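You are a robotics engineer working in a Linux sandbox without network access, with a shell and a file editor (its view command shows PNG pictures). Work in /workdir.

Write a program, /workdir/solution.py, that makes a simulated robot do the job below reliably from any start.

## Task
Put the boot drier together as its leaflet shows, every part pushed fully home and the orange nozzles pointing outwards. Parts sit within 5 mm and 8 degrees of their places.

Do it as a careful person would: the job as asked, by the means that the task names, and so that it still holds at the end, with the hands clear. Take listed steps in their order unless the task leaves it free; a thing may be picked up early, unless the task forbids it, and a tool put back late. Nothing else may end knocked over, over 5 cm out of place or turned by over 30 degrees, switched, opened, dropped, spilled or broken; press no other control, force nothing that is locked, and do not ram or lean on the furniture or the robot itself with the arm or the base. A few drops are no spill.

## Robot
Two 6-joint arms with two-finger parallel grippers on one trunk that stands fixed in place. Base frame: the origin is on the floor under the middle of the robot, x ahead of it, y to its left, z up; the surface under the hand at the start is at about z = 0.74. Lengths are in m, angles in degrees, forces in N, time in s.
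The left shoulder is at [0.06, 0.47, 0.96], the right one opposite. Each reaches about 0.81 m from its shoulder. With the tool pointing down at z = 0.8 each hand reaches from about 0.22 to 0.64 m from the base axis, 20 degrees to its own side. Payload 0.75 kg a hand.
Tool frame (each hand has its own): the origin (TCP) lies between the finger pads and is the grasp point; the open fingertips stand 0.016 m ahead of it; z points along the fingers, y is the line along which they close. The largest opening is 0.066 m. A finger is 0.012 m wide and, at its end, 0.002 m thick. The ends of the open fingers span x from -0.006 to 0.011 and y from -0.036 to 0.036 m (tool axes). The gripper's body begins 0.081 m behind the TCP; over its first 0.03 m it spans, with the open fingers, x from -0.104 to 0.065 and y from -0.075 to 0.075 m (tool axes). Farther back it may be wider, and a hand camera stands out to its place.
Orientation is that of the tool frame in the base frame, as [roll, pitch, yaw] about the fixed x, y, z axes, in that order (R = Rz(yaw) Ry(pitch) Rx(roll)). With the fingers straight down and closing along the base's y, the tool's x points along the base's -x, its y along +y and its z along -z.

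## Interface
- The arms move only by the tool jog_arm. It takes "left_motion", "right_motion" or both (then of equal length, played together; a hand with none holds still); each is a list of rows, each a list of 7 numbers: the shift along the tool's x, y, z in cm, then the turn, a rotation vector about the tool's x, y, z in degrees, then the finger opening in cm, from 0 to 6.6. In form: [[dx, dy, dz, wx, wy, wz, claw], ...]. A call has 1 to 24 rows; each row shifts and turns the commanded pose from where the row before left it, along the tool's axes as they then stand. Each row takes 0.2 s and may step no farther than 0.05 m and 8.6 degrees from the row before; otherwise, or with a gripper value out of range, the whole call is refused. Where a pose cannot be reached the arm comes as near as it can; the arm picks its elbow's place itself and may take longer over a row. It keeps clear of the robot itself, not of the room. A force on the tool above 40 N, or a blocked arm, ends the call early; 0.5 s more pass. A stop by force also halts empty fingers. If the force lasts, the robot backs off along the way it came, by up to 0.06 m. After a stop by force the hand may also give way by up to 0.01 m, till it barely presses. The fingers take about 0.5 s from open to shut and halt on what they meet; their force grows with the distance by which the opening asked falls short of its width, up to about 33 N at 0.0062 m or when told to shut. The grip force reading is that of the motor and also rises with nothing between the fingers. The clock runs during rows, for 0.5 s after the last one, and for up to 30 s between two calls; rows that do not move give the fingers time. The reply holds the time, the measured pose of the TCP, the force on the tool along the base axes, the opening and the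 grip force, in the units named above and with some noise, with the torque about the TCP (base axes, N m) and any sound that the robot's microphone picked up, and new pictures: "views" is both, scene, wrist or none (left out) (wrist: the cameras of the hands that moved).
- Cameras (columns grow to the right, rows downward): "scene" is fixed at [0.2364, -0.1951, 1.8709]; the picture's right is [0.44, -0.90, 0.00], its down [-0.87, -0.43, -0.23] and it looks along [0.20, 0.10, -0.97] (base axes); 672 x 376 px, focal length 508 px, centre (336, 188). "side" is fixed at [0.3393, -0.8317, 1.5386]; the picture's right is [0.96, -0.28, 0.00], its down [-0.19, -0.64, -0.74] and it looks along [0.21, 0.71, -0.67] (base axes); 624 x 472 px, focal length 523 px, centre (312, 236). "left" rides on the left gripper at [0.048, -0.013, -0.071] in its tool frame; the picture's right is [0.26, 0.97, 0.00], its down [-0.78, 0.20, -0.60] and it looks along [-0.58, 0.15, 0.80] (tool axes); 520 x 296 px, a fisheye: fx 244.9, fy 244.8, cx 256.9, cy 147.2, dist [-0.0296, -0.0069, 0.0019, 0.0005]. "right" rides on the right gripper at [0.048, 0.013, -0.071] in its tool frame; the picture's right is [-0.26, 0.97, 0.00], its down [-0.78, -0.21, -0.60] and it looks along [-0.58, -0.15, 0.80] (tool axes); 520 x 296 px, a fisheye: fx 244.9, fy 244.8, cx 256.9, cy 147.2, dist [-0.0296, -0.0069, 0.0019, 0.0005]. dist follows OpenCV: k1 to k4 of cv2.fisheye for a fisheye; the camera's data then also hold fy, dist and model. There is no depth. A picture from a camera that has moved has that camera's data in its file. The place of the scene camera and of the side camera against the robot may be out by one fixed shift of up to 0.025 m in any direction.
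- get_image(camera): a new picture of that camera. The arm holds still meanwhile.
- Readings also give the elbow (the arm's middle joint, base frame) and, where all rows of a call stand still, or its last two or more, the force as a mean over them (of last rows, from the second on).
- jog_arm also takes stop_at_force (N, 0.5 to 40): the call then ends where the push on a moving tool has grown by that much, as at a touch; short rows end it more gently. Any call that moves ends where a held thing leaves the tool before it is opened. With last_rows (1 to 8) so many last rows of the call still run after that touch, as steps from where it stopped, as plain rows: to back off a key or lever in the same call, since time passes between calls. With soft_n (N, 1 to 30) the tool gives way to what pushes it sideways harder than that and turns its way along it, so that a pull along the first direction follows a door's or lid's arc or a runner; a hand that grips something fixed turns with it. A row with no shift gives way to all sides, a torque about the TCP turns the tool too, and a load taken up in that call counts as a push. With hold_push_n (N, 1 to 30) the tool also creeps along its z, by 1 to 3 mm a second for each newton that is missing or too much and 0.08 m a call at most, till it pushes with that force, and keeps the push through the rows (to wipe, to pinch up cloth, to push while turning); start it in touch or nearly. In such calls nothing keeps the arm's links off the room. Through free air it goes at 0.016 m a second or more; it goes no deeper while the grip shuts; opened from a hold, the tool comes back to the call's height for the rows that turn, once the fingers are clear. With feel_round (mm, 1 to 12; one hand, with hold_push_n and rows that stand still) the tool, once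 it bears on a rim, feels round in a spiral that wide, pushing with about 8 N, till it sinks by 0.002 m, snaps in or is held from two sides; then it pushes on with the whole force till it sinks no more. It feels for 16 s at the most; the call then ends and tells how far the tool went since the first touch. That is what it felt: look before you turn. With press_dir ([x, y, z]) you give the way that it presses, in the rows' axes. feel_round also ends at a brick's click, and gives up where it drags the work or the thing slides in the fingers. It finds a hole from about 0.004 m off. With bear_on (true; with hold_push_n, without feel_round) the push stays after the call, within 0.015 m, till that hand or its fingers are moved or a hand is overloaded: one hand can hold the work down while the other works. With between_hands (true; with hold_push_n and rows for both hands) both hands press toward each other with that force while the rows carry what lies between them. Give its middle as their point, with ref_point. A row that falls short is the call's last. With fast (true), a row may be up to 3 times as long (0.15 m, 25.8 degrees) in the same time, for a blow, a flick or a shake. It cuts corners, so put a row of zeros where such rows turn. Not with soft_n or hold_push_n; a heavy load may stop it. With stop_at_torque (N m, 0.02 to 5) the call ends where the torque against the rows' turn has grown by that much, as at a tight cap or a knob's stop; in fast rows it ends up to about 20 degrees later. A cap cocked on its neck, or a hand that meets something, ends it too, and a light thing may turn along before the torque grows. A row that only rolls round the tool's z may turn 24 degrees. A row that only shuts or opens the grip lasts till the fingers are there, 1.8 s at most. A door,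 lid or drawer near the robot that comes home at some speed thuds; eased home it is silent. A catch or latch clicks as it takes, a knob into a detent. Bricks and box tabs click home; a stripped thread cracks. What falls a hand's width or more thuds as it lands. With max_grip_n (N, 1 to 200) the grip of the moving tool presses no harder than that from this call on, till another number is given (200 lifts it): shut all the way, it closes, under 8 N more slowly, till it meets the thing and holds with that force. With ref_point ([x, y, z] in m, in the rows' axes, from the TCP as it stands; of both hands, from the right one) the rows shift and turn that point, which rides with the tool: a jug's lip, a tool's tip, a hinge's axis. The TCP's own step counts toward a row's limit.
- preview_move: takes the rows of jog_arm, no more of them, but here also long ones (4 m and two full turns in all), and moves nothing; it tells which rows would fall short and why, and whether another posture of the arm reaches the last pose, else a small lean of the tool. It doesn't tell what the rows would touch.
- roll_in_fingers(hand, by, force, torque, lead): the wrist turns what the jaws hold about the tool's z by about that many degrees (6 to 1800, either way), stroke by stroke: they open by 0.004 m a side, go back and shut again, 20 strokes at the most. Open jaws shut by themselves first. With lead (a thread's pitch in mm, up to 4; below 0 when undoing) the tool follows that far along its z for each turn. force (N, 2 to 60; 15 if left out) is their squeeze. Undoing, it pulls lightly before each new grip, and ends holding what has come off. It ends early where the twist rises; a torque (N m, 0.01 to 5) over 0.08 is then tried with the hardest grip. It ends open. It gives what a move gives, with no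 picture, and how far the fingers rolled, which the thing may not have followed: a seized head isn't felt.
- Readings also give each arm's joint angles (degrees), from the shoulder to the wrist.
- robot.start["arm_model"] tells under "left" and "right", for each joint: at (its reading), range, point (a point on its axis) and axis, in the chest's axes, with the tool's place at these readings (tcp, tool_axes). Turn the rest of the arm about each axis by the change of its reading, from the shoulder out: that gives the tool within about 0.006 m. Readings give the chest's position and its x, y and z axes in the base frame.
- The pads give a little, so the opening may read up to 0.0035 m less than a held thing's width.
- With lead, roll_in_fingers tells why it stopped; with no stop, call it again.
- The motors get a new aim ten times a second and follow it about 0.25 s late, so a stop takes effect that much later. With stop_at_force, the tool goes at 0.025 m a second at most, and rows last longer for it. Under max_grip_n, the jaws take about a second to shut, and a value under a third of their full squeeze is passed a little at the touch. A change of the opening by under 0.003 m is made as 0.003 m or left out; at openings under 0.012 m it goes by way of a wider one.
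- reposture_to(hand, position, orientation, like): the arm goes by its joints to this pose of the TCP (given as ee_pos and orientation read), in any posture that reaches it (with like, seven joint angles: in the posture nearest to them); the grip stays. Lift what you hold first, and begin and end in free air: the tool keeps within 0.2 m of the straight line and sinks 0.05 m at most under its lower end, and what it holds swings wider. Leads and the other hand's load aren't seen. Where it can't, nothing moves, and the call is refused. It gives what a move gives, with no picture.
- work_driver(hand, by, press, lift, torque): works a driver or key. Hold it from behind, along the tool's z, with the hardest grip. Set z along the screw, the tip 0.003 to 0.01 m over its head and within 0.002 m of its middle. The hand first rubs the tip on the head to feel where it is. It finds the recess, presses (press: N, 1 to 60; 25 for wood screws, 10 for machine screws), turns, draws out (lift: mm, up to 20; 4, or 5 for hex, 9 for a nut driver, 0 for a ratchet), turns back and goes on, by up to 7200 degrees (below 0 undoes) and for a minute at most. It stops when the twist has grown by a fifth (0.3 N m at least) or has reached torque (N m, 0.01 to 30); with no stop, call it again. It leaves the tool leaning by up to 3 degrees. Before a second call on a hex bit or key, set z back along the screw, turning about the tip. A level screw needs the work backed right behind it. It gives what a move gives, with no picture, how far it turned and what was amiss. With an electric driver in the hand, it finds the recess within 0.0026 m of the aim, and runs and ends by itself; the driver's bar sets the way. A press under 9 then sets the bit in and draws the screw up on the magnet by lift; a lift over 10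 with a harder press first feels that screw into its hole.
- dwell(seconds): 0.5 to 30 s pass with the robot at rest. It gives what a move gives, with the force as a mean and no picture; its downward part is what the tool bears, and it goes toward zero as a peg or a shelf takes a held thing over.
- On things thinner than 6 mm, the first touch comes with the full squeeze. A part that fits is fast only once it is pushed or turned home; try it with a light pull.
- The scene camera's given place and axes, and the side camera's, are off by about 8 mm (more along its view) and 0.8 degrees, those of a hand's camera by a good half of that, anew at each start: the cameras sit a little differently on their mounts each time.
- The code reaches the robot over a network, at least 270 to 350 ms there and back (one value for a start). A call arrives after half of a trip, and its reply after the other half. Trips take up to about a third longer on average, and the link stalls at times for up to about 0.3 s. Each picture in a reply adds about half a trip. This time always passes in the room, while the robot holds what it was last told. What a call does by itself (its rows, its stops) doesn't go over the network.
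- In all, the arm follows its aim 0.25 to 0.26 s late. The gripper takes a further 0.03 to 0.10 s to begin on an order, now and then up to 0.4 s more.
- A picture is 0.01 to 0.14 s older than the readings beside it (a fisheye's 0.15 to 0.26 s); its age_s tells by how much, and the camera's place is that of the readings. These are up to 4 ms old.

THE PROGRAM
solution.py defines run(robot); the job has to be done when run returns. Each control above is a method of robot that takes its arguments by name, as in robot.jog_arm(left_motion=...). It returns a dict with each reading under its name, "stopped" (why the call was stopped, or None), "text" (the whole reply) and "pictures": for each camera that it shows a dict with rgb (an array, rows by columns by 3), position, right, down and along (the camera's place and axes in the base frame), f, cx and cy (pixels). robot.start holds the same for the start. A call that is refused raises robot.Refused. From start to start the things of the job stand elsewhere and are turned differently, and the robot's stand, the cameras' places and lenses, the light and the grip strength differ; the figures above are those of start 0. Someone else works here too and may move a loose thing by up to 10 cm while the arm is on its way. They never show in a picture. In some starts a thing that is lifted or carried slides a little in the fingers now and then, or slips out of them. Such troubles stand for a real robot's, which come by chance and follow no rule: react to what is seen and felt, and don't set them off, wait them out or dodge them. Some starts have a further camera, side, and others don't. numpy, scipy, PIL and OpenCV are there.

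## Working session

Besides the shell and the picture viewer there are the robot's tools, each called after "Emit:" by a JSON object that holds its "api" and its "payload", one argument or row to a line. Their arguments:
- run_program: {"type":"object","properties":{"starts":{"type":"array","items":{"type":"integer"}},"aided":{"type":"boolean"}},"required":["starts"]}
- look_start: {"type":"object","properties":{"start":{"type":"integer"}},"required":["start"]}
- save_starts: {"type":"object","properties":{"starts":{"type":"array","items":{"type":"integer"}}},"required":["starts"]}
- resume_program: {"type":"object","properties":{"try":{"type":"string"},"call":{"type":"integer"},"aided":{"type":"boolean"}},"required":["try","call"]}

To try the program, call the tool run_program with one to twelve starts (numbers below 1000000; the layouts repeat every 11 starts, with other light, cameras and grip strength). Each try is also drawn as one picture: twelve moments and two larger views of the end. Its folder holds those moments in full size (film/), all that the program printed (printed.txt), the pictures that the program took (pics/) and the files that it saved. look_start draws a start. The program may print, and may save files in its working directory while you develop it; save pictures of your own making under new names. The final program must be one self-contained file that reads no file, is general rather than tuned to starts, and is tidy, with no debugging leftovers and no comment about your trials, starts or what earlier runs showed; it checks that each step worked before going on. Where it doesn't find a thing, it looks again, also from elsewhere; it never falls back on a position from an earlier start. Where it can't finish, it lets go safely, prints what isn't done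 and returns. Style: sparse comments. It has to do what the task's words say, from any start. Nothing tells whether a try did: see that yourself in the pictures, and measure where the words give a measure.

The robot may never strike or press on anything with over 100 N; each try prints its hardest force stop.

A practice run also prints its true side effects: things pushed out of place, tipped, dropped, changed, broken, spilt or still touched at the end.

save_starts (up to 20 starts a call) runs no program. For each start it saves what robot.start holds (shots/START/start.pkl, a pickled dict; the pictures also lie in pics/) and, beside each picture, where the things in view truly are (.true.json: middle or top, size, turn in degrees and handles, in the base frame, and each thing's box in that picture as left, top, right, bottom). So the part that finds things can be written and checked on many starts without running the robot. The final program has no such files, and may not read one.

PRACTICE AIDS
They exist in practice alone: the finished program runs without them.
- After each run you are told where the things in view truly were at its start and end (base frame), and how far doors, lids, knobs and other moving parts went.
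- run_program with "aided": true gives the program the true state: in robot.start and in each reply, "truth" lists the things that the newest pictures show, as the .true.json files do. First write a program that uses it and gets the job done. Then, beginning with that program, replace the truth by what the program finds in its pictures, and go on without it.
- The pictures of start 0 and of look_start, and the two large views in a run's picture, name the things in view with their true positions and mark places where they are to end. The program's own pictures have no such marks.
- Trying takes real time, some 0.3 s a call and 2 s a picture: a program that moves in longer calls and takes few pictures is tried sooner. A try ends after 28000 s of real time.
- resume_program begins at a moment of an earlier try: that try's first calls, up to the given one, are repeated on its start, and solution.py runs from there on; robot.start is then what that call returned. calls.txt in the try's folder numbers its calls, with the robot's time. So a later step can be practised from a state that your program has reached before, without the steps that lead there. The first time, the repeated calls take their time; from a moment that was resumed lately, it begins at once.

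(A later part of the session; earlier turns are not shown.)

```bash
cd /workdir && cat lib/h_job.py
```

```text
from g_plan import *
from dev import checkpoint, report, truth_of  # dev

# ---------------------------------------------------------------- the job

WORKPLACE = shift((0.297, -0.015, TABLE)) @ turn(Z, -91)
SURVEY = [(0.56, 0.04), (0.55, 0.33), (0.55, -0.25), (0.47, -0.15), (0.55, 0.22), (0.52, -0.42), (0.55, 0.45), (0.63, -0.22),
          (0.36, -0.25), (0.36, 0.25), (0.33, 0.0), (0.45, -0.56), (0.45, 0.56)]
FILTER_FOOT, SOCKET = 20.0, 17.8
SEATED = spread((0.9, 0.9, 2.5), (0.5, 0.5, 1.5))
ALIGNED = np.array([0.7, 0.7, 1.5, 14, 14, 14]) / 1000
OFFSETS = np.stack(np.meshgrid(*[np.arange(-16, 17) / 4000] * 2), -1).reshape(-1, 2)


class Trouble(Exception):
    pass


class Step:
    """One line of the leaflet: a kind of part, its place on its support (mm), and the step that it stands on."""

    def __init__(self, kind, place, below=None, yaw=0):
        self.kind, self.place, self.below, self.part = kind, shift(np.array(place) / 1000) @ turn(Z, yaw), below, None
        self.depth = (BASE_TOP - FILTER_FOOT if kind is FILTER else SOCKET) / 1000


def leaflet():
    steps = [Step(FILTER, (0, 0, FILTER_FOOT))]
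    for pipe, height, y, head in ((LONG_PIPE, LONG, 40, NOZZLE), (SHORT_PIPE, SHORT, -40, PADDLE)):
        pipes = [Step(pipe, (x, y, BASE_TOP + SPIGOT - SOCKET)) for x in (70, -70)]
        steps += pipes + [Step(head, (0, 0, height - SOCKET), below, yaw) for below, yaw in zip(pipes[::-1], (180, 0))]
    return steps


def overhang(T):
    """How much nearer to the trays than at the workplace the base is, with the corner that leads on the way there."""
    left = gap(WORKPLACE, T)
    return left[1] + max(-0.12 * left[5] * np.sign(left[0]), -0.008)


def enters(offset):
    """The chance that a part set down this far aside goes in, for each place that the opening may truly have."""
    return np.prod(np.clip((0.0018 - np.abs(OFFSETS - offset)) / 0.001, 0, 0.95), axis=-1)


class Job:
    def __init__(self, robot):
        self.world, self.steps = World(robot), leaflet()
        self.belief, self.arms = self.world.belief, self.world.arms
        self.eyes = []
        self.calibrated = {arm for side, arm in self.arms.items() if self.world.calibrate(arm, View(robot.start["pictures"][side], arm.eye))}
        self.begun, self.checked, self.base_too_far, self.patience = False, False, True, 14

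    @property
    def base(self):
        return (self.world.of(BASE) + [None])[0]

    # ------------------------------------------------------------ moving

    def check(self, arm, moved):
        if not moved:
            raise Trouble(f"the {arm.side} arm did not get there: {arm.reply['stopped'] or 'something is in its way'}")

    def go(self, arm, q, alone=True):
        if arm.adrift:
            arm.anchor()
        for other in self.arms.values():
            if alone and other is not arm and Room(self.world, arm).near_other(q):
                self.park(other)
        path = Room(self.world, arm).route(q)
        if path is None:
            raise Trouble(f"no free way for the {arm.side} arm")
        self.check(arm, arm.follow(path))

    def park(self, arm):
        q = arm.solve(shift((0.3, np.sign(arm.chain.shoulder[1]) * 0.47, 1.08)) @ DOWN)[0]
        if np.abs(q - arm.q).max() > 5:
            self.go(arm, q, alone=False)

    def slide(self, arm, T):
        self.check(arm, arm.slide(T))

    # ------------------------------------------------------------ looking

    def look(self, arm, search=False):
        world = self.world
        if arm.held:
            self.belief.loosen(arm.held, world.slack(arm.held, 0.4, 0.7))
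        view = world.shoot(arm)
        self.eyes.append(arm.eye.T[:3, 3])
        if arm not in self.calibrated and not arm.held and world.calibrate(arm, view):
            self.calibrated.add(arm)
        seen, known = world.track(view), self.base
        for part in list(world.parts):
            if part in world.parts and part.misses >= 2 + part.seated and not world.held(part):
                world.forget(part)
        self.base_too_far |= self.base is None
        if search:
            world.detect(view, world.missing())
            world.map_cloth(view)
        if self.base and (self.base in seen or self.base is not known):
            world.face_base(view, self.base)
        return seen

    def inspect(self, point, reach, tilts, arms=None, search=True, alone=True):
        """Looks at a point from a fresh direction, with the nearer free hand that can."""
        for arm in arms or sorted(self.arms.values(), key=lambda a: np.linalg.norm(a.chain.shoulder - point)):
            for q in viewpoints(self.world, arm, point, reach, tilts, self.eyes[-8:], alone) if not arm.held else ():
                if Room(self.world, arm, alone=alone).route(q) is not None:
                    arm.opening = OPEN
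                    self.go(arm, q, alone)
                    return self.look(arm, search)
        return []

    def survey(self, kinds, first=()):
        """Looks about until all parts of these kinds are found and no part is in doubt. False if none was."""
        world = self.world
        near = [T[:2, 3] for kind, T in world.hints[::-1] for _ in range(3)][:6]
        spots = [*first, *near, *SURVEY, *near, *SURVEY]
        for looks in range(len(spots) + 14):
            doubtful = [p for p in world.parts if p.sightings < 1 and not world.held(p)]
            if spots and any(kind in kinds for kind in world.missing()):
                self.inspect(np.r_[spots.pop(0)[:2], TABLE + 0.045], 0.34, (20, 32, 44))
            elif doubtful:
                part = max(doubtful, key=lambda p: len(p.line()))
                self.inspect(apply(part.T, part.shape.middle), 0.28, (15, 30, 45))
                part.misses += part.sightings < 1
                if part.misses >= 2 + part.seated:
                    world.forget(part)
            else:
                break
        lost = [kind.name for kind in world.missing() if kind in kinds]
        if lost:
            self.patience -= 3
            raise Trouble("not found: " + ", ".join(lost))
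        if not world.missing():
            world.hints = []
        return looks > 0

    def begin(self):
        for arm in sorted(self.arms.values(), key=lambda a: -abs(a.hand.T[1, 3])):
            self.park(arm)
        for arm in self.arms.values():
            self.inspect(np.r_[SURVEY[0], TABLE + 0.045], 0.34, (32, 44), [arm])
        self.survey(KINDS, SURVEY[1:3])
        self.world.map_trays()
        for _ in range(3):
            if self.base and np.linalg.norm(self.world.rearward) < 1.2:
                self.inspect(apply(self.base.T, BASE.shape.middle), 0.3, (50, 60))
        self.begun = True
        report(self)  # dev

    # ------------------------------------------------------------ taking and leaving

    def take(self, pick):
        """Closes a hand on a part. False if the part was not where it was thought to be."""
        _, arm, part, k, angle = pick
        kind, planned, opening = part.kind, part.T, OPEN if angle else part.kind.openings[k]
        grasp = lambda back=0.0: askew(part.T @ kind.grasps[k], angle) @ shift(-Z * back)
        part.shunned[arm.side] += 3 * kind.alike(k)
        arm.opening = OPEN
        self.go(arm, arm.solve(grasp(BACK + 0.03 * Room(self.world, arm).allows(grasp(BACK + 0.03))))[0])
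        for back in (BACK * 0.6, 0.0):
            self.belief.loosen(part, self.world.slack(part, 0.5, 0.5))
            seen, moved = part in self.look(arm), gap(planned, part.T)
            if not seen or np.linalg.norm(moved[:3]) > 0.02 or np.linalg.norm(moved[3:]) > 0.15:
                part.sightings *= seen
                self.slide(arm, arm.hand.T @ shift(-Z * BACK * (0.4 - back / BACK / 1.5)))
                return False
            if arm.opening != opening:
                arm.grip(opening)
            self.slide(arm, grasp(back))
            arm.settle(grasp(back), grasp(back)[:3, 3], np.array([1.5, 1.5, 1.5, 25, 25, 25]) / 1000, 2)
        trace("grasp miss", arm.miss(grasp(), grasp()[:3, 3]) * 1000)  # dev
        arm.grip(0.0)
        trace("gripped", kind.name, arm.width, kind.widths[k], arm.reply[arm.side + "_grasp_force"])  # dev
        if not -0.005 < arm.width - kind.widths[k] < 0.003:
            self.withdraw(arm, opening)
            part.sightings = 0
            raise Trouble(f"missed the {kind.name}")
        if angle:
            self.world.put(part, None, grasp() @ inv(kind.grasps[k]), spread(4, 5))
        part.shunned[arm.side] -= 3 * kind.alike(k)
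        return True

    def hold(self, arm, part, k):
        """From now on the part rides with the hand, flat between its pads."""
        self.belief.loosen(part, self.world.slack(part, 2, 4) + spread(0.3, 1))
        self.belief.hang(part, arm.hand)
        arm.held, part.hidden_below, part.grasp, A = part, -1.0, k, adjoint(part.kind.grasps[k])
        self.belief.assume(arm.hand, part, arm.hand.T @ inv(part.kind.grasps[k]), A @ spread((20, 0.7, 20), (1, 30, 1)) @ A.T)

    def lift(self, arm):
        """Draws the held part straight up, off its peg or out of its seat, even if it slides in the fingers."""
        height = arm.held.T[2, 3] + RISE
        for _ in range(2):
            self.slide(arm, shift(Z * (height - arm.held.T[2, 3])) @ arm.hand.T)
            self.look(arm)
            if arm.held.T[2, 3] > height - 0.012:
                break

    def withdraw(self, arm, opening):
        arm.relax()
        arm.grip(opening)
        self.slide(arm, arm.hand.T @ shift(-Z * BACK))

    def leave(self, arm, support, T, cov):
        """Lets go of a part that has come to stand at about T, and looks whether it stays."""
        part, arm.held = arm.held, None
        self.world.put(part, support, T, cov)
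        self.withdraw(arm, part.kind.openings[part.grasp])
        self.look(arm)

    def put_aside(self, arm, seats=()):
        """Sets the held part down on the table, where it can be taken anew."""
        part, spots = arm.held, lay_bys(self.world, arm.held)
        plan = Plan(self.world, part, seats, spots)
        plan.left = np.where(np.arange(len(plan.left)) < len(seats), np.inf, np.minimum(plan.left, 1000))
        plan.add_as_held(spots, 2000)
        cost, n = plan.place(arm)
        if not np.isfinite(cost):
            raise Trouble(f"nowhere to put the {part.kind.name}")
        T, part.refused = plan.places[n], False
        trace("SET DOWN", round(cost, 1), T[:3, 3], lean(T), heading(T[:, 0]))  # dev
        self.go(arm, arm.solve(shift(Z * RISE) @ T @ inv(part.value))[0])
        self.look(arm)
        arm.settle(shift(Z * 0.025) @ T @ inv(part.value), T[:3, 3], 2 * ALIGNED)
        for up in np.arange(0.015, -0.012, -0.005):
            if arm.force[2] > TOUCH or not arm.push(shift(Z * up) @ T @ inv(part.value), np.zeros(3), T[:3, 3], CREEP):
                break
            trace("  lower", (gap(T, part.T) * 1000).round(1), arm.force)  # dev
        part.rest = part.kind.rest_of(T)
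        self.leave(arm, None, shift((part.T - T)[:3, 3] * [1, 1, 0]) @ T, world_spread(T, (3, 3, 1), (1, 1, 3)))

    # ------------------------------------------------------------ the base

    def fetch_base(self):
        """Draws the base a stretch over the table: first in, past the trays, then aside to where both hands reach it."""
        base, left = self.base, gap(WORKPLACE, self.base.T)
        trace("base left", left)  # dev
        if abs(left[0]) < 0.016 and abs(left[1]) < 0.01 and abs(left[5]) < 0.1:
            self.base_too_far = False
            return
        aside = overhang(base.T) < 0.012
        goal = WORKPLACE if aside else WORKPLACE @ shift((left[0] - np.clip(left[0], -0.005, 0.005), -0.005, 0))
        pick, way = haulage(self.world, base, [base.T, *between(base.T, goal, 0.045 if aside else 0.055)][:4])
        if not way:
            self.base_too_far = False
            raise Trouble("no hand can draw the base")
        trace("haul", pick.arm.side, aside, round(pick.cost, 1), *BASE.grasps[pick.grasp][:3, :0:-1].T, len(way))  # dev
        if self.take(pick):
            self.haul(pick.arm, base, way, 0.018 if aside else np.inf)
            self.withdraw(pick.arm, BASE.openings[pick.grasp])
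            self.belief.loosen(base, self.world.slack(base, 2, 2))
            self.look(pick.arm)

    def haul(self, arm, base, way, leeway):
        hold, pull = inv(base.T) @ arm.hand.T, 9.0
        for T in way:
            before, left = arm.hand.T @ inv(hold), (T @ hold - arm.hand.T)[:3, 3] * [1, 1, 0]
            moving = arm.push(T @ hold, pull * unit(left) + 2 * Z, arm.hand.T[:3, 3], SLOW)
            pull = np.clip(pull + 300 * (T @ hold - arm.hand.T)[:3, 3] @ unit(left), 3, 22)
            base.value = base.value @ small(gap(before, arm.hand.T @ inv(hold)) * [1, 1, 0, 0, 0, 1])
            self.belief.loosen(base, self.world.slack(base, 4, 4 if moving else 10))
            self.belief.refresh()
            seen = base in self.look(arm)
            crept = gap(hold, inv(base.T) @ arm.hand.T)
            trace("hauled", (gap(base.T, T) * 1000).round(), "crept", (crept * 1000).round(), arm.force, arm.width, round(pull, 1))  # dev
            if not (moving and seen) or np.linalg.norm(crept[:3]) > 0.0085 or overhang(base.T) > leeway:
                break

    # ------------------------------------------------------------ fitting

    def support(self, step):
        return step.below.part if step.below else self.base

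    def seats(self, step):
        """The poses in which a step's part may end."""
        support = self.support(step)
        if support not in self.world.parts:
            raise Trouble(f"lost sight of what the {step.kind.name} goes on")
        T = support.T @ turn(Z, 180 * (support.T[:3, 0] @ self.base.T[:3, 0] < 0)) @ step.place
        return T @ turn(Z, np.array([0, 180][:1 + step.kind.twofold]))

    def fetch(self, step):
        """Picks up a part for a step; failing that, one that stands in its way."""
        world, seats = self.world, self.seats(step)
        loose = [p for p in world.of(step.kind) if not p.seated]
        pick = cheapest(Plan(world, p, seats).pick() for p in loose)
        if pick.cost > 1.5 * REGRASP:
            pick = cheapest(Plan(world, p, seats, lay_bys(world, p)).pick(range(-48, 49, 12)) for p in loose)
        if not np.isfinite(pick.cost):
            pick, self.patience = cheapest(clear_away(world, p) for p in loose), self.patience - 1
        if not np.isfinite(pick.cost):
            loose[0].sightings, self.base_too_far = 0, True
            raise Trouble(f"no way to take the {step.kind.name}")
        trace("FETCH", pick.part.kind.name, round(pick.cost, 1), pick.arm.side, pick.part.T[:3, 3], int(lean(pick.part.T)), pick.part.kind.grasps[pick.grasp][:3, 2], pick.part.kind.openings[pick.grasp], "askew", pick.angle)  # dev
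        if self.take(pick):
            self.hold(pick.arm, pick.part, pick.grasp)
            self.lift(pick.arm)

    def deliver(self, arm, step):
        """Brings the held part to its seat, or else to where it can be taken anew."""
        part, seats = arm.held, self.seats(step)
        cost, n = Plan(self.world, part, seats).place(arm)
        if not np.isfinite(cost) or part.refused:
            part.shunned[arm.side] += 5 * part.kind.alike(part.grasp)
            return self.put_aside(arm, seats)
        trace("DELIVER", part.kind.name, round(cost, 1))  # dev
        seat = lambda: self.seats(step)[n]
        self.go(arm, arm.solve(shift(Z * (step.depth + 0.035)) @ seat() @ inv(part.value))[0])
        self.belief.loosen(part, self.world.slack(part, 1, 2))
        self.look(arm)
        self.enter(arm, step, seat)
        self.press_home(arm, seat)
        part.seated, step.part, self.checked = True, part, False
        self.leave(arm, self.support(step), seat(), SEATED)
        trace("SEATED", part.kind.name, part.sightings, (gap(seat(), part.T) * 1000).round(1), truth_of(part))  # dev

    def hover(self, arm, step, target, looks):
        """Brings the held part's foot to a pose, by sight."""
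        part = arm.held
        for _ in range(looks):
            for doubted in [p for p in (part, self.support(step), self.base) if p and p.misses]:
                doubted.sightings, part.refused = 0, part.misses > 2
                raise Trouble(f"the {doubted.kind.name} is not where it was")
            self.check(arm, arm.settle(target() @ inv(part.value), target()[:3, 3], ALIGNED))
            self.look(arm)
            miss = arm.miss(target() @ inv(part.value), target()[:3, 3])
            trace("hover", (miss * 1000).round(1))  # dev
            if np.all(np.abs(miss) < 1.5 * ALIGNED):
                break

    def watch(self, arm):
        """Has the free hand look at the held part's foot from the side."""
        other = next(a for a in self.arms.values() if a is not arm)
        self.belief.loosen(arm.held, spread(1.5, 1))
        self.inspect(arm.held.T[:3, 3], 0.2, (50, 62, 74), [other], search=False, alone=False)
        self.park(other)

    def sink(self, arm, seat, offset, force):
        """Pushes the held part straight down toward an offset from its seat, and returns the offset that it gets to."""
        part = arm.held
        arm.push(seat() @ shift(offset) @ inv(part.value), -Z * force, part.T[:3, 3], CREEP)
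        trace("  sink", round(offset[2] * 1000, 1), round(force), (gap(seat(), part.T) * 1000).round(1), arm.force, arm.width)  # dev
        self.check(arm, arm.width > EMPTY)
        return gap(seat(), part.T)[:3]

    def enter(self, arm, step, seat):
        """Sets the held part into its opening. Where it lands on the rim, feels round, then tries the next likeliest place."""
        part, chance = arm.held, np.exp(-0.5 * (OFFSETS ** 2).sum(1) / 0.002 ** 2)
        inside = lambda at: at[2] < step.depth - 0.006 and np.linalg.norm(at[:2] - aside) < 0.0055
        for attempt in range(8):
            aside = OFFSETS[np.argmax([chance @ enters(offset) for offset in OFFSETS])]
            above = lambda up: seat() @ shift((*aside, step.depth + up))
            self.hover(arm, step, lambda: above(0.009), 3 if attempt == 0 else 2)
            if attempt in (2, 4, 6):
                self.watch(arm)
            for up in (0.0055, 0.003):
                arm.settle(above(up) @ inv(part.value), above(up)[:3, 3], ALIGNED, 2 if up > 0.004 else 5)
            start = gap(seat(), part.T)[:2]
            trace("plunge", attempt, aside * 1000, (gap(seat(), part.T) * 1000).round(1), "doubt", (np.sqrt(np.diag(self.belief.doubt(self.support(step), part))) * 1000).round(1))  # dev
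            checkpoint(self)  # dev
            for force in (0, 4, 11, 17)[:2 + 2 * (part.kind is FILTER or attempt > 3)]:
                at = self.sink(arm, seat, np.r_[aside, step.depth - 0.008], force)
                if inside(at):
                    return
                if np.linalg.norm(at[:2] - aside) > 0.0025 + 0.4 * max(step.depth - 0.002 - at[2], 0):
                    break
            chance *= (1 - 0.8 * enters(start)) * (1 - enters(at[:2]))
            arm.feel()
            self.check(arm, arm.width > EMPTY)
            self.belief.loosen(part, self.world.slack(part, 1, 3))
            self.look(arm)
            trace("  felt", (gap(seat(), part.T) * 1000).round(1), arm.force, truth_of(part), truth_of(self.support(step)))  # dev
            if inside(gap(seat(), part.T)):
                return
            trace("  blocked")  # dev
            arm.relax()
            self.slide(arm, shift(Z * (step.depth + 0.012 - gap(seat(), part.T)[2])) @ arm.hand.T)
            arm.anchor()
        part.refused = True
        raise Trouble(f"the {part.kind.name} would not go in")

    def press_home(self, arm, seat):
        """Pushes on, harder wherever the part stops, until it bears a firm push or the fingers slide on it."""
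        at, force = gap(seat(), arm.held.T)[:3], 4.0
        for _ in range(25):
            before, at = at, self.sink(arm, seat, np.r_[at[:2] * 0.7, min(max(at[2] - 0.008, 0), at[2])], force)
            if at[2] < -0.0055 or np.linalg.norm(at[:2]) > 0.007 or np.linalg.norm(arm.force) > 34 or arm.reply["stopped"]:
                break
            if before[2] - at[2] < 0.002:
                firm = min(21 if at[2] < 0.002 else 29, arm.squeeze)
                if arm.force[2] > firm or force > 42:
                    break
                force += np.clip(firm + 2 - np.linalg.norm(arm.force), 3, 10)
        if not arm.reply["stopped"]:
            at = self.sink(arm, seat, at, 2)
        if at[2] > 0.006:
            raise Trouble(f"the {arm.held.kind.name} jammed on its way home")

    # ------------------------------------------------------------ the whole

    def is_home(self, step):
        off = min((gap(T, step.part.T) for T in self.seats(step)), key=lambda d: np.linalg.norm(d[3:]))
        return abs(off[2]) < 0.003 and np.linalg.norm(off[:2]) < 0.004 and np.linalg.norm(off[3:]) < 0.1

    def check_assembly(self):
        """Looks the finished drier over afresh, with both hands."""
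        for part in self.world.parts:
            part.sightings = 0
        middle = apply(self.base.T, Z * 0.13)
        for arm in self.arms.values():
            self.inspect(middle, 0.32, (35, 50), [arm], search=False)
        self.checked = True
        trace("CHECK", *[f"{s.part.kind.name[:3]}{s.part.sightings}{(min((gap(T, s.part.T) for T in self.seats(s)), key=lambda d: np.linalg.norm(d[3:])) * 1000).round().astype(int).tolist()}".replace(' ', '') for s in self.steps])  # dev

    def audit(self):
        """Takes back the steps whose parts are gone or not home. Parts that were lost with the base ride on it."""
        world, moved = self.world, []
        for step in [s for s in self.steps if s.part and self.base]:
            part, support = step.part, self.support(step)
            if support and (support is not part.parent or support in moved):
                world.put(part, support, support.T @ part.value, SEATED)
                moved.append(part)
            elif part not in world.parts:
                world.hints.append((part.kind, part.T))
                step.part = None
            elif not self.is_home(step) and not world.laden(part):
                trace("NOT HOME", part.kind.name, part.doubted)  # dev
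                if part.doubted:
                    part.seated, step.part = False, None
                part.sightings, part.doubted = 0, not part.doubted

    def recover(self):
        """Takes stock after something has gone wrong, and draws the hands back from whatever they touch."""
        world = self.world
        for arm in self.arms.values():
            part = arm.held
            if part:
                arm.grip(0.0)
            if part and arm.width < EMPTY:
                print(f"the {part.kind.name} slipped out of the fingers")
                arm.held, world.dropped = None, True
                world.forget(part)
                world.hints += [(part.kind, shift(-Z * down) @ part.T) for down in (RISE, 0.02, 0)]
                for other in world.parts:
                    other.sightings *= bool(np.linalg.norm((other.T - part.T)[:2, 3]) > 0.16)
            if arm.force[2] < TOUCH and Room(world, arm).clearance(arm.q[None])[0][0] > 0.012:
                continue
            if arm.held:
                arm.relax()
                self.lift(arm)
            else:
                self.withdraw(arm, arm.opening if arm.opening or arm.width < EMPTY else min(OPEN, arm.width + 0.016))

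    def advance(self):
        """Does the next thing that is needed. True once all is done."""
        self.audit()
        step = next((s for s in self.steps if s.part is None), None)
        holder = next((arm for arm in self.arms.values() if arm.held), None)
        if not self.begun:
            self.begin()
        elif self.survey([BASE] if holder else [BASE, step.kind] if step else KINDS):
            pass
        elif step is None and not self.checked:
            self.check_assembly()
        elif step is None:
            return True
        elif holder and holder.held.kind is step.kind:
            self.deliver(holder, step)
        elif holder:
            self.put_aside(holder)
        elif self.base_too_far:
            self.fetch_base()
        else:
            self.fetch(step)
        return False

    def finish(self):
        """Puts down whatever is still held, and takes the hands away."""
        for arm in self.arms.values():
            if arm.held:
                self.put_aside(arm)
        for arm in self.arms.values():
            self.park(arm)
        return True

    def persist(self, task, rounds):
        """Repeats a task until it tells that it is done, with a recovery after each trouble."""
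        shaken = False
        for _ in range(rounds):
            checkpoint(self)  # dev
            try:
                if shaken:
                    shaken = False
                    self.recover()
                if task():
                    return True
            except (Trouble, self.world.robot.Refused) as trouble:
                print(trouble)
                trace("TROUBLE", trouble)  # dev
                shaken, self.patience = True, self.patience - 1
                if self.patience < 0:
                    break
        return False

    def work(self):
        done = self.persist(self.advance, 150)
        self.patience = 3
        self.persist(self.recover, 1)
        if not self.persist(self.finish, 4):
            print("the hands could not be cleared away")
        if not done:
            print("not done:", ", ".join(s.kind.name for s in self.steps if s.part is None) or "the last check")


def run(robot):
    Job(robot).work()
```

```bash
cd /workdir && cat lib/e_arm.py && cat lib/dev.py
```

```text
from d_vision import *
from dev import trace, record  # dev

# ---------------------------------------------------------------- arms

SIDES, OPEN, EMPTY = ("left", "right"), 0.066, 0.004
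DOWN, PAD = np.diag([-1.0, 1, -1, 1]), 0.008 * Z
TOUCH = 8.5  # N upward, more than the joints' friction feigns
# Per joint, in degrees: how far the command stands from the reading by weight (sag), and by friction (play).
SAG_AND_PLAY = np.array([(0, 0.2), (-0.9, 0.55), (-0.6, 0.4), (0, 0.13), (0, 0.13), (0, 0.3)])
STIFFNESS = np.array([1.2, 5, 5, 1, 1, 0.5])  # N m per degree
FLEX = spread(1.2, 0.3)
FAST, SLOW, CREEP = 0.035, 0.01, 0.002  # m per row
# Balls (x, y, z, radius) round a finger and round the rest of the hand.
FINGER = np.array([(2, 1, 13, 4), (1.5, 3, 5, 6.5), (0.5, 6, -6, 9), (-1, 10, -20, 13), (8, 16, -38, 13), (-10, 16, -38, 13),
                   (14, 19, -55, 15), (-15, 19, -55, 15), (0, 21, -76, 22)]) / 1000
HAND = np.array([(0, y, -98, 23) for y in (-55, -28, 0, 28, 55)]
                + [(52, 0, -80, 22), (32, 0, -105, 18), (-82, 0, -105, 30), (-48, 0, -118, 22),
                   (0, 0, -130, 38), (0, 0, -165, 35), (0, 0, -200, 42)]) / 1000
HAND_SHAPE = block_shape((-22, 22, -72, 72, -118, -81), (-104, -58, -23, 23, -128, -83), (-60, 0, -16, 16, -135, -100),
                         (-32, 32, -36, 36, -235, -115))
LINK_SHAPE = block_shape((-32, 32, -38, 38, -35, 300))


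def hand_balls(T, width):
    """Centres and radii of balls round the fingers and the hand, for several poses."""
    aside = np.multiply.outer(np.ones(len(T)) * width / 2, Y)
    C = [apply(T @ shift(side * aside), FINGER[:, :3] * [1, side, 1]) for side in (1, -1)]
    return np.concatenate([*C, apply(T, HAND[:, :3])], 1), np.r_[FINGER[:, 3], FINGER[:, 3], HAND[:, 3]]


class Arm:
    """One arm: its readings, its command, and what is believed of its true pose."""

    def __init__(self, robot, side, belief):
        self.robot, self.side, self.belief = robot, side, belief
        self.chain = Chain(robot.start, side)
        self.root = belief.add(Frame(None, shift(self.chain.shoulder)), spread(3, 0.5))
        self.joints = belief.add(Joints(self.root, self.chain), np.diag([1.3, 1.3, 1.3, 2.6, 2.6, 2.6]) ** 2)
        self.hand = belief.add(Frame(self.joints, np.eye(4)), FLEX)
        self.mount = inv(self.reading(robot.start)) @ camera_pose(robot.start["pictures"][side])
        self.eye = belief.add(Frame(self.hand, self.mount), spread(4.5, 0.5))
        self.opening, self.width, self.held, self.adrift = OPEN, None, None, True
        self.sag, self.play = SAG_AND_PLAY.T.copy()
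        self.unsure = np.array([np.diag([0.3, play / 2]) ** 2 for play in self.play])
        self.read(robot.start)
        self.aim = self.q + self.sag

    @property
    def q(self):
        return self.joints.q

    def reading(self, reply):
        R = Rotation.from_euler("xyz", reply[self.side + "_orientation"], degrees=True).as_matrix()
        return pose(R, reply[self.side + "_ee_pos"])

    def stand(self, T):
        """Takes in a reading of the tool's pose."""
        q = self.chain.solve(shift(-self.chain.shoulder) @ T)[0]
        keep = np.exp(-np.linalg.norm((q - self.q) * [1, 1, 1, 0.5, 0.5, 0.3]) / 30)
        self.joints.q = q
        self.hand.value = small(gap(np.eye(4), self.hand.value) * keep)
        self.belief.loosen(self.hand, FLEX * (1 - keep ** 2), keep)
        self.belief.refresh()

    def read(self, reply):
        self.reply, self.force = reply, np.array(reply[self.side + "_contact_force"])
        self.squeeze = reply[self.side + "_grasp_force"]
        width = reply[self.side + "_gripper_width"]
        if self.width is None or abs(width - self.width) > 0.0003:
            self.width, self.hand.shape = width, fingers_shape(width)
        self.stand(self.reading(reply))

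    def tool(self, q):
        return self.root.T @ self.chain.tool(q + self.joints.value) @ self.hand.value

    def solve(self, T):
        """Readings that bring the tool to these true poses, and how much room they leave (below 0: none)."""
        q, left = self.chain.solve(inv(self.root.T) @ T @ inv(self.hand.value))
        bent = q[..., 4] - 14
        q = q - self.joints.value
        free = np.minimum(q - self.chain.limits[:, 0], self.chain.limits[:, 1] - q).min(-1) - 5
        return q, np.minimum((left - 0.005) / 0.025, np.minimum(free, bent) / 15)

    def balls(self, q, width=None):
        """Centres and radii of balls round the fingers, the hand and the forearm."""
        _, fore, _, T = (self.root.T @ link for link in self.chain.links(np.atleast_2d(q) + self.joints.value))
        C, r = hand_balls(T @ self.hand.value, self.opening if width is None else width)
        return np.concatenate([C, apply(fore, np.outer([0, 0.06, 0.12, 0.18, 0.24], Z))], 1), np.r_[r, [0.045] * 5]

    def solids(self, q=None):
        upper, fore, _, T = (self.root.T @ link for link in self.chain.links((self.q if q is None else q) + self.joints.value))
        return [Solid(upper, LINK_SHAPE), Solid(fore, LINK_SHAPE), Solid(T, HAND_SHAPE), Solid(T, self.hand.shape)]

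    def rows(self, aims):
        poses = self.chain.tool(np.array([self.aim, *aims]))
        steps = [gap(A, B) for A, B in zip(poses, poses[1:])]
        return [[*map(float, d[:3] * 100), *map(float, np.degrees(d[3:])), self.opening * 100] for d in steps]

    def jog(self, rows, **options):
        self.read(self.robot.jog_arm(**{self.side + "_motion": rows}, views="none", **options))
        if self.reply["stopped"]:
            self.aim, self.adrift = self.q + self.sag, True
        return not self.reply["stopped"] and not (self.held and self.width < EMPTY)

    def rest(self, n=1):
        return [[0.0] * 6 + [self.opening * 100]] * n

    def drive(self, aims, pace=FAST):
        """Takes the command through these joint angles. False if the arm was stopped."""
        fine = [self.aim]
        for aim in aims:
            line = self.chain.tool(np.linspace(fine[-1], aim, 9))
            moves = np.array([gap(A, B) for A, B in zip(line, line[1:])]).reshape(8, 2, 3)
            n = (np.linalg.norm(moves, axis=2) / [pace, 3.6 * pace]).max() * 8
            fine += list(np.linspace(fine[-1], aim, int(n) + 2)[1:])
        for k in range(1, len(fine), 23):
            rows = self.rows(fine[k:k + 23])
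            self.aim = fine[k:k + 23][-1]
            if not self.jog(rows + self.rest()):
                return False
            record(self)  # dev
        return True

    def aims(self, path):
        """Commands for a path of readings, with the play taken up beforehand."""
        aims, slack = [], self.aim - self.q - self.sag
        for a, b in zip([self.q, *path], path):
            before, slack = slack, np.where(np.abs(b - a) > 0.015, self.play * np.sign(b - a), slack)
            aims += [a + self.sag + slack] * bool(np.abs(slack - before).max() > 0.3) + [b + self.sag + slack]
        return aims

    def follow(self, path, pace=FAST):
        """Goes through these readings in free air, and learns sag and play from where it ends."""
        began, aims = self.q, self.aims(path)
        if not self.drive(aims, pace) or self.force[2] > TOUCH:
            return False
        if np.abs(self.q - path[-1]).max() > 4:
            trace("OFF", self.q - path[-1], "q", self.q, self.reply[self.side + "_joint angles"])  # dev
            self.aim, self.adrift = self.q + self.sag, True
            return False
        way, load = np.sign(aims[-1] - path[-1] - self.sag), self.aim - self.q
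        self.unsure[:, 0, 0] += (0.03 + min(0.012 * np.linalg.norm(self.q - began), 0.25)) ** 2
        for j in range(6):
            pushed = (load[j] - self.sag[j]) * way[j] > self.play[j]
            if abs(self.q[j] - began[j]) > 0.2 and abs(path[-1][j] - began[j]) > 0.015 or pushed:
                h = np.array([1, way[j]])
                gain = self.unsure[j] @ h / (h @ self.unsure[j] @ h + 0.06 ** 2)
                step = gain * np.clip(load[j] - self.sag[j] - self.play[j] * way[j], -1.2, 1.2)
                self.sag[j], self.play[j] = self.sag[j] + step[0], np.clip(self.play[j] + step[1], 0.03, 1.1)
                self.unsure[j] -= np.outer(gain, h @ self.unsure[j])
        trace("off", self.q - path[-1], "q", self.q, self.reply[self.side + "_joint angles"], level=1 + (np.abs(self.q - path[-1]).max() < 1))  # dev
        return True

    def slide(self, T, pace=SLOW):
        """Goes straight to a true pose."""
        return self.follow(self.solve(between(self.hand.T, T, 0.02))[0], pace)

    def push(self, T, force, point, pace):
        """Goes toward a true pose in touch with something, bending the joints' springs for a force at a point."""
        J = adjoint(shift(-point) @ self.hand.T) @ self.joints.rates()
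        path, bent = self.solve(between(self.hand.T, T, 0.02))[0], np.degrees(force @ J[:3]) / STIFFNESS
        if not force.any():
            return self.drive(self.aims(path), pace)
        return self.drive(path + self.sag + bent + self.play * np.clip((path[-1] - self.q) / 0.2, -1, 1), pace)

    def feel(self):
        """Feels round on the rim that the held part bears on, and pushes it in where it sinks."""
        load = self.aim - self.q
        if self.jog(self.rest(2), hold_push_n=8, feel_round=5, press_dir=(-self.hand.T[2, :3]).tolist()):
            self.aim, self.adrift = self.q + load, True

    def trim(self, T, point, tolerance):
        """A small step toward a pose, judged at a point, that spares the heavy joints a change of direction."""
        A = adjoint(shift(-point) @ self.hand.T) / tolerance[:, None]
        e, J = A @ gap(self.hand.T, T), A @ self.joints.rates()
        best = (np.inf, None)
        for mask in range(8):
            free = [j for j in range(6) if not mask >> j & 1]
            step = np.zeros(6)
            step[free] = np.linalg.solve(J[:, free].T @ J[:, free] + 0.5 * np.eye(len(free)), J[:, free].T @ e)
            crossing = np.abs(self.play * np.sign(step) - (self.aim - self.q - self.sag))[free]
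            cost = np.sum((e - J @ step) ** 2) + np.sum(((0.03 + 0.15 * crossing) * np.linalg.norm(J[:, free], axis=0)) ** 2)
            best = min(best, (cost, mask, step))
        return self.follow([self.q + best[2]], CREEP)

    def miss(self, T, point):
        """What is left to go to a pose, at a point and along the world's axes."""
        return adjoint(shift(-point) @ self.hand.T) @ gap(self.hand.T, T)

    def settle(self, T, point, tolerance, tries=3):
        for _ in range(tries):
            miss = self.miss(T, point)
            if np.all(np.abs(miss) < tolerance):
                break
            far = np.linalg.norm(miss[:3]) > 0.012 or np.linalg.norm(miss[3:]) > 0.07
            if not (self.slide(T) if far else self.trim(T, point, tolerance)):
                return False
        return True

    def relax(self):
        """Takes the command back to where the arm stands."""
        return self.drive([self.q + self.sag], SLOW)

    def anchor(self):
        """Sets the command anew, in free air, after something has shifted it."""
        aim = self.q + self.sag
        T = shift(self.chain.shoulder) @ self.chain.tool(aim)
        try:
            self.read(self.robot.reposture_to(
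                hand=self.side, position=T[:3, 3].tolist(), like=np.insert(aim, 2, 0).tolist(),
                orientation=Rotation.from_matrix(T[:3, :3]).as_euler("xyz", degrees=True).tolist()))
            self.aim, self.adrift = aim, False
        except self.robot.Refused:
            pass

    def grip(self, opening):
        self.opening = opening
        return self.jog(self.rest(3))
"""Development aids; stripped from the final program."""
import os, pickle, time, numpy as np, cv2, sys
np.set_printoptions(suppress=True, linewidth=220, precision=3, legacy='1.25')
LEVEL = 1
STATE = dict(n=0, calls=0, t0=time.time(), draw=True, truth={}, pic=None, cam=None, log=[], record=False)
NAMES = {'base':'boot drier base','filter':'charcoal filter','nozzle':'boot nozzle','paddle':'glove paddle','long pipe':'long pipe','short pipe':'short pipe'}
OFF = {'boot drier base': (0, 0.004, 0.0372), 'boot nozzle': (-0.014, 0, 0.0387)}
def trace(*a, level=1):
    if level <= LEVEL:
        if STATE.get('file'):
            with open('trace.txt', 'a') as f: print(f"[{STATE['calls']}]", *a, file=f)
        else: print(f"[{STATE['calls']}]", *a, flush=True)
def guarded(f, robot):
    STATE['file'] = True
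    try: f(Spy(robot))
    except Exception:
        import traceback; t = traceback.format_exc(); trace(t[-1500:]); print('EXC', t.strip().split('\n')[-1])
    pickle.dump(STATE['log'], open('loads.pkl', 'wb'))
class Spy:
    def __init__(s, robot): s._r = robot; s.start = robot.start; s.Refused = robot.Refused; s.note(robot.start)
    def note(s, r):
        if r.get('truth'): STATE['truth'] = r['truth']
    def __getattr__(s, name):
        f = getattr(s._r, name)
        def call(**k):
            STATE['calls'] += 1
            r = f(**k); s.note(r)
            odd = [l for l in r.get('text', '').split('\n') if not l.startswith(('left', 'right', 'chest', 'time_s', 'stop'))]
            if name != 'get_image' and (odd or r.get('stopped')): trace('   >>', name, r.get('stopped'), odd)
            if STATE['record']: STATE['log'].append((name, k, r))
            return r
        return call
def record(arm):
    STATE['log'].append((STATE['calls'], arm.side, arm.aim.copy(), arm.q.copy(), arm.force, np.array(arm.reply[arm.side + '_ft_torque']), arm.reply['stopped']))
def true_pose(t):
    from a_geometry import shift, turn, Y, Z
    T = shift(np.array(t['centre'])) @ turn(Z, t['yaw'])
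    o = OFF.get(t['name'], (0, 0, t['size'][2] / 2)); return T @ shift(np.array([o[0], o[1], -o[2]]))
def report(job):
    from a_geometry import heading, lean
    out = []
    for p in job.world.parts:
        s = f"{p.kind.name[:3]}{p.sightings}({p.T[0,3]:.3f},{p.T[1,3]:.3f},{p.T[2,3]:.3f},{heading(p.T[:,0]):.0f},{lean(p.T):.0f})"
        ts = [t for t in STATE['truth'] if t['name'] == NAMES[p.kind.name] and 'size' in t]
        if ts:
            t = min(ts, key=lambda t: np.linalg.norm(true_pose(t)[:3, 3] - p.T[:3, 3])); T = true_pose(t); e = (p.T[:3, 3] - T[:3, 3]) * 1000
            if np.linalg.norm(e) < 45: s += f"e[{e[0]:.0f} {e[1]:.0f} {e[2]:.0f} y{(heading(p.T[:,0]) - t['yaw'] + 90) % 180 - 90:.0f} t{t['tilt']}]"
        out.append(s)
    trace('PARTS', ' '.join(out), f"{time.time() - STATE['t0']:.0f}s cpu {time.process_time():.0f}s")
def _ids():
    import f_world as w
    return {**{k.name: k for k in w.KINDS}, **{k.name + ' shape': k.shape for k in w.KINDS}}
def checkpoint(job):
    ids = {id(v): k for k, v in _ids().items()}; ids[id(job.world.robot)] = 'robot'
    class P(pickle.Pickler):
        def persistent_id(s, o): return ids.get(id(o))
    os.makedirs('ck', exist_ok=True)
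    with open(f"ck/{STATE['calls']}.pkl", 'wb') as f: P(f).dump((job, STATE['n'], STATE['calls']))
    trace('checkpoint', level=2)
def restore(path, robot):
    ids = _ids(); ids['robot'] = robot
    class U(pickle.Unpickler):
        def persistent_load(s, k): return ids[k]
    job, STATE['n'], STATE['calls'] = U(open(path, 'rb')).load()
    return job
def snap(world, a, picture=None):
    from d_vision import outline, edges_near
    if picture is not None:
        STATE['n'] += 1; STATE['pic'] = picture; STATE['cam'] = a
        trace('pic', STATE['n'], a, level=2); return
    if not STATE['draw']: return
    view = a; s = 2
    im = cv2.resize(np.asarray(STATE['pic']['rgb'])[:, :, ::-1], None, fx=s, fy=s, interpolation=cv2.INTER_CUBIC)
    sc = world.screens(view)
    for b in world.parts:
        i, U, n, w = outline(view, b, sc)
        if not len(i): continue
        at, pw = edges_near(view, U, n, b.shape.tones[i], 3)
        for u, o in zip(U, (pw * np.exp(-0.5 * at ** 2)).max(1) > 0.4):
            cv2.circle(im, tuple(np.round(((u + 0.5) * s - 0.5) * 16).astype(int)), 12, (0, 255, 0) if o else (0, 0, 255), -1, cv2.LINE_AA, 4)
    cv2.putText(im, f"{STATE['calls']} {STATE['cam']}", (5, 28), 0, 1, (0, 255, 255), 2)
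    os.makedirs('dbg', exist_ok=True); cv2.imwrite(f"dbg/{STATE['calls']:03d}.jpg", im)
def truth_of(p):
    ts = [t for t in STATE['truth'] if t['name'] == NAMES[p.kind.name] and 'size' in t]
    if not ts: return ''
    t = min(ts, key=lambda t: np.linalg.norm(true_pose(t)[:3, 3] - p.T[:3, 3]))
    return f"true {true_pose(t)[:3, 3].round(4)} y{t['yaw']} t{t['tilt']} est {p.T[:3, 3].round(4)}"
```

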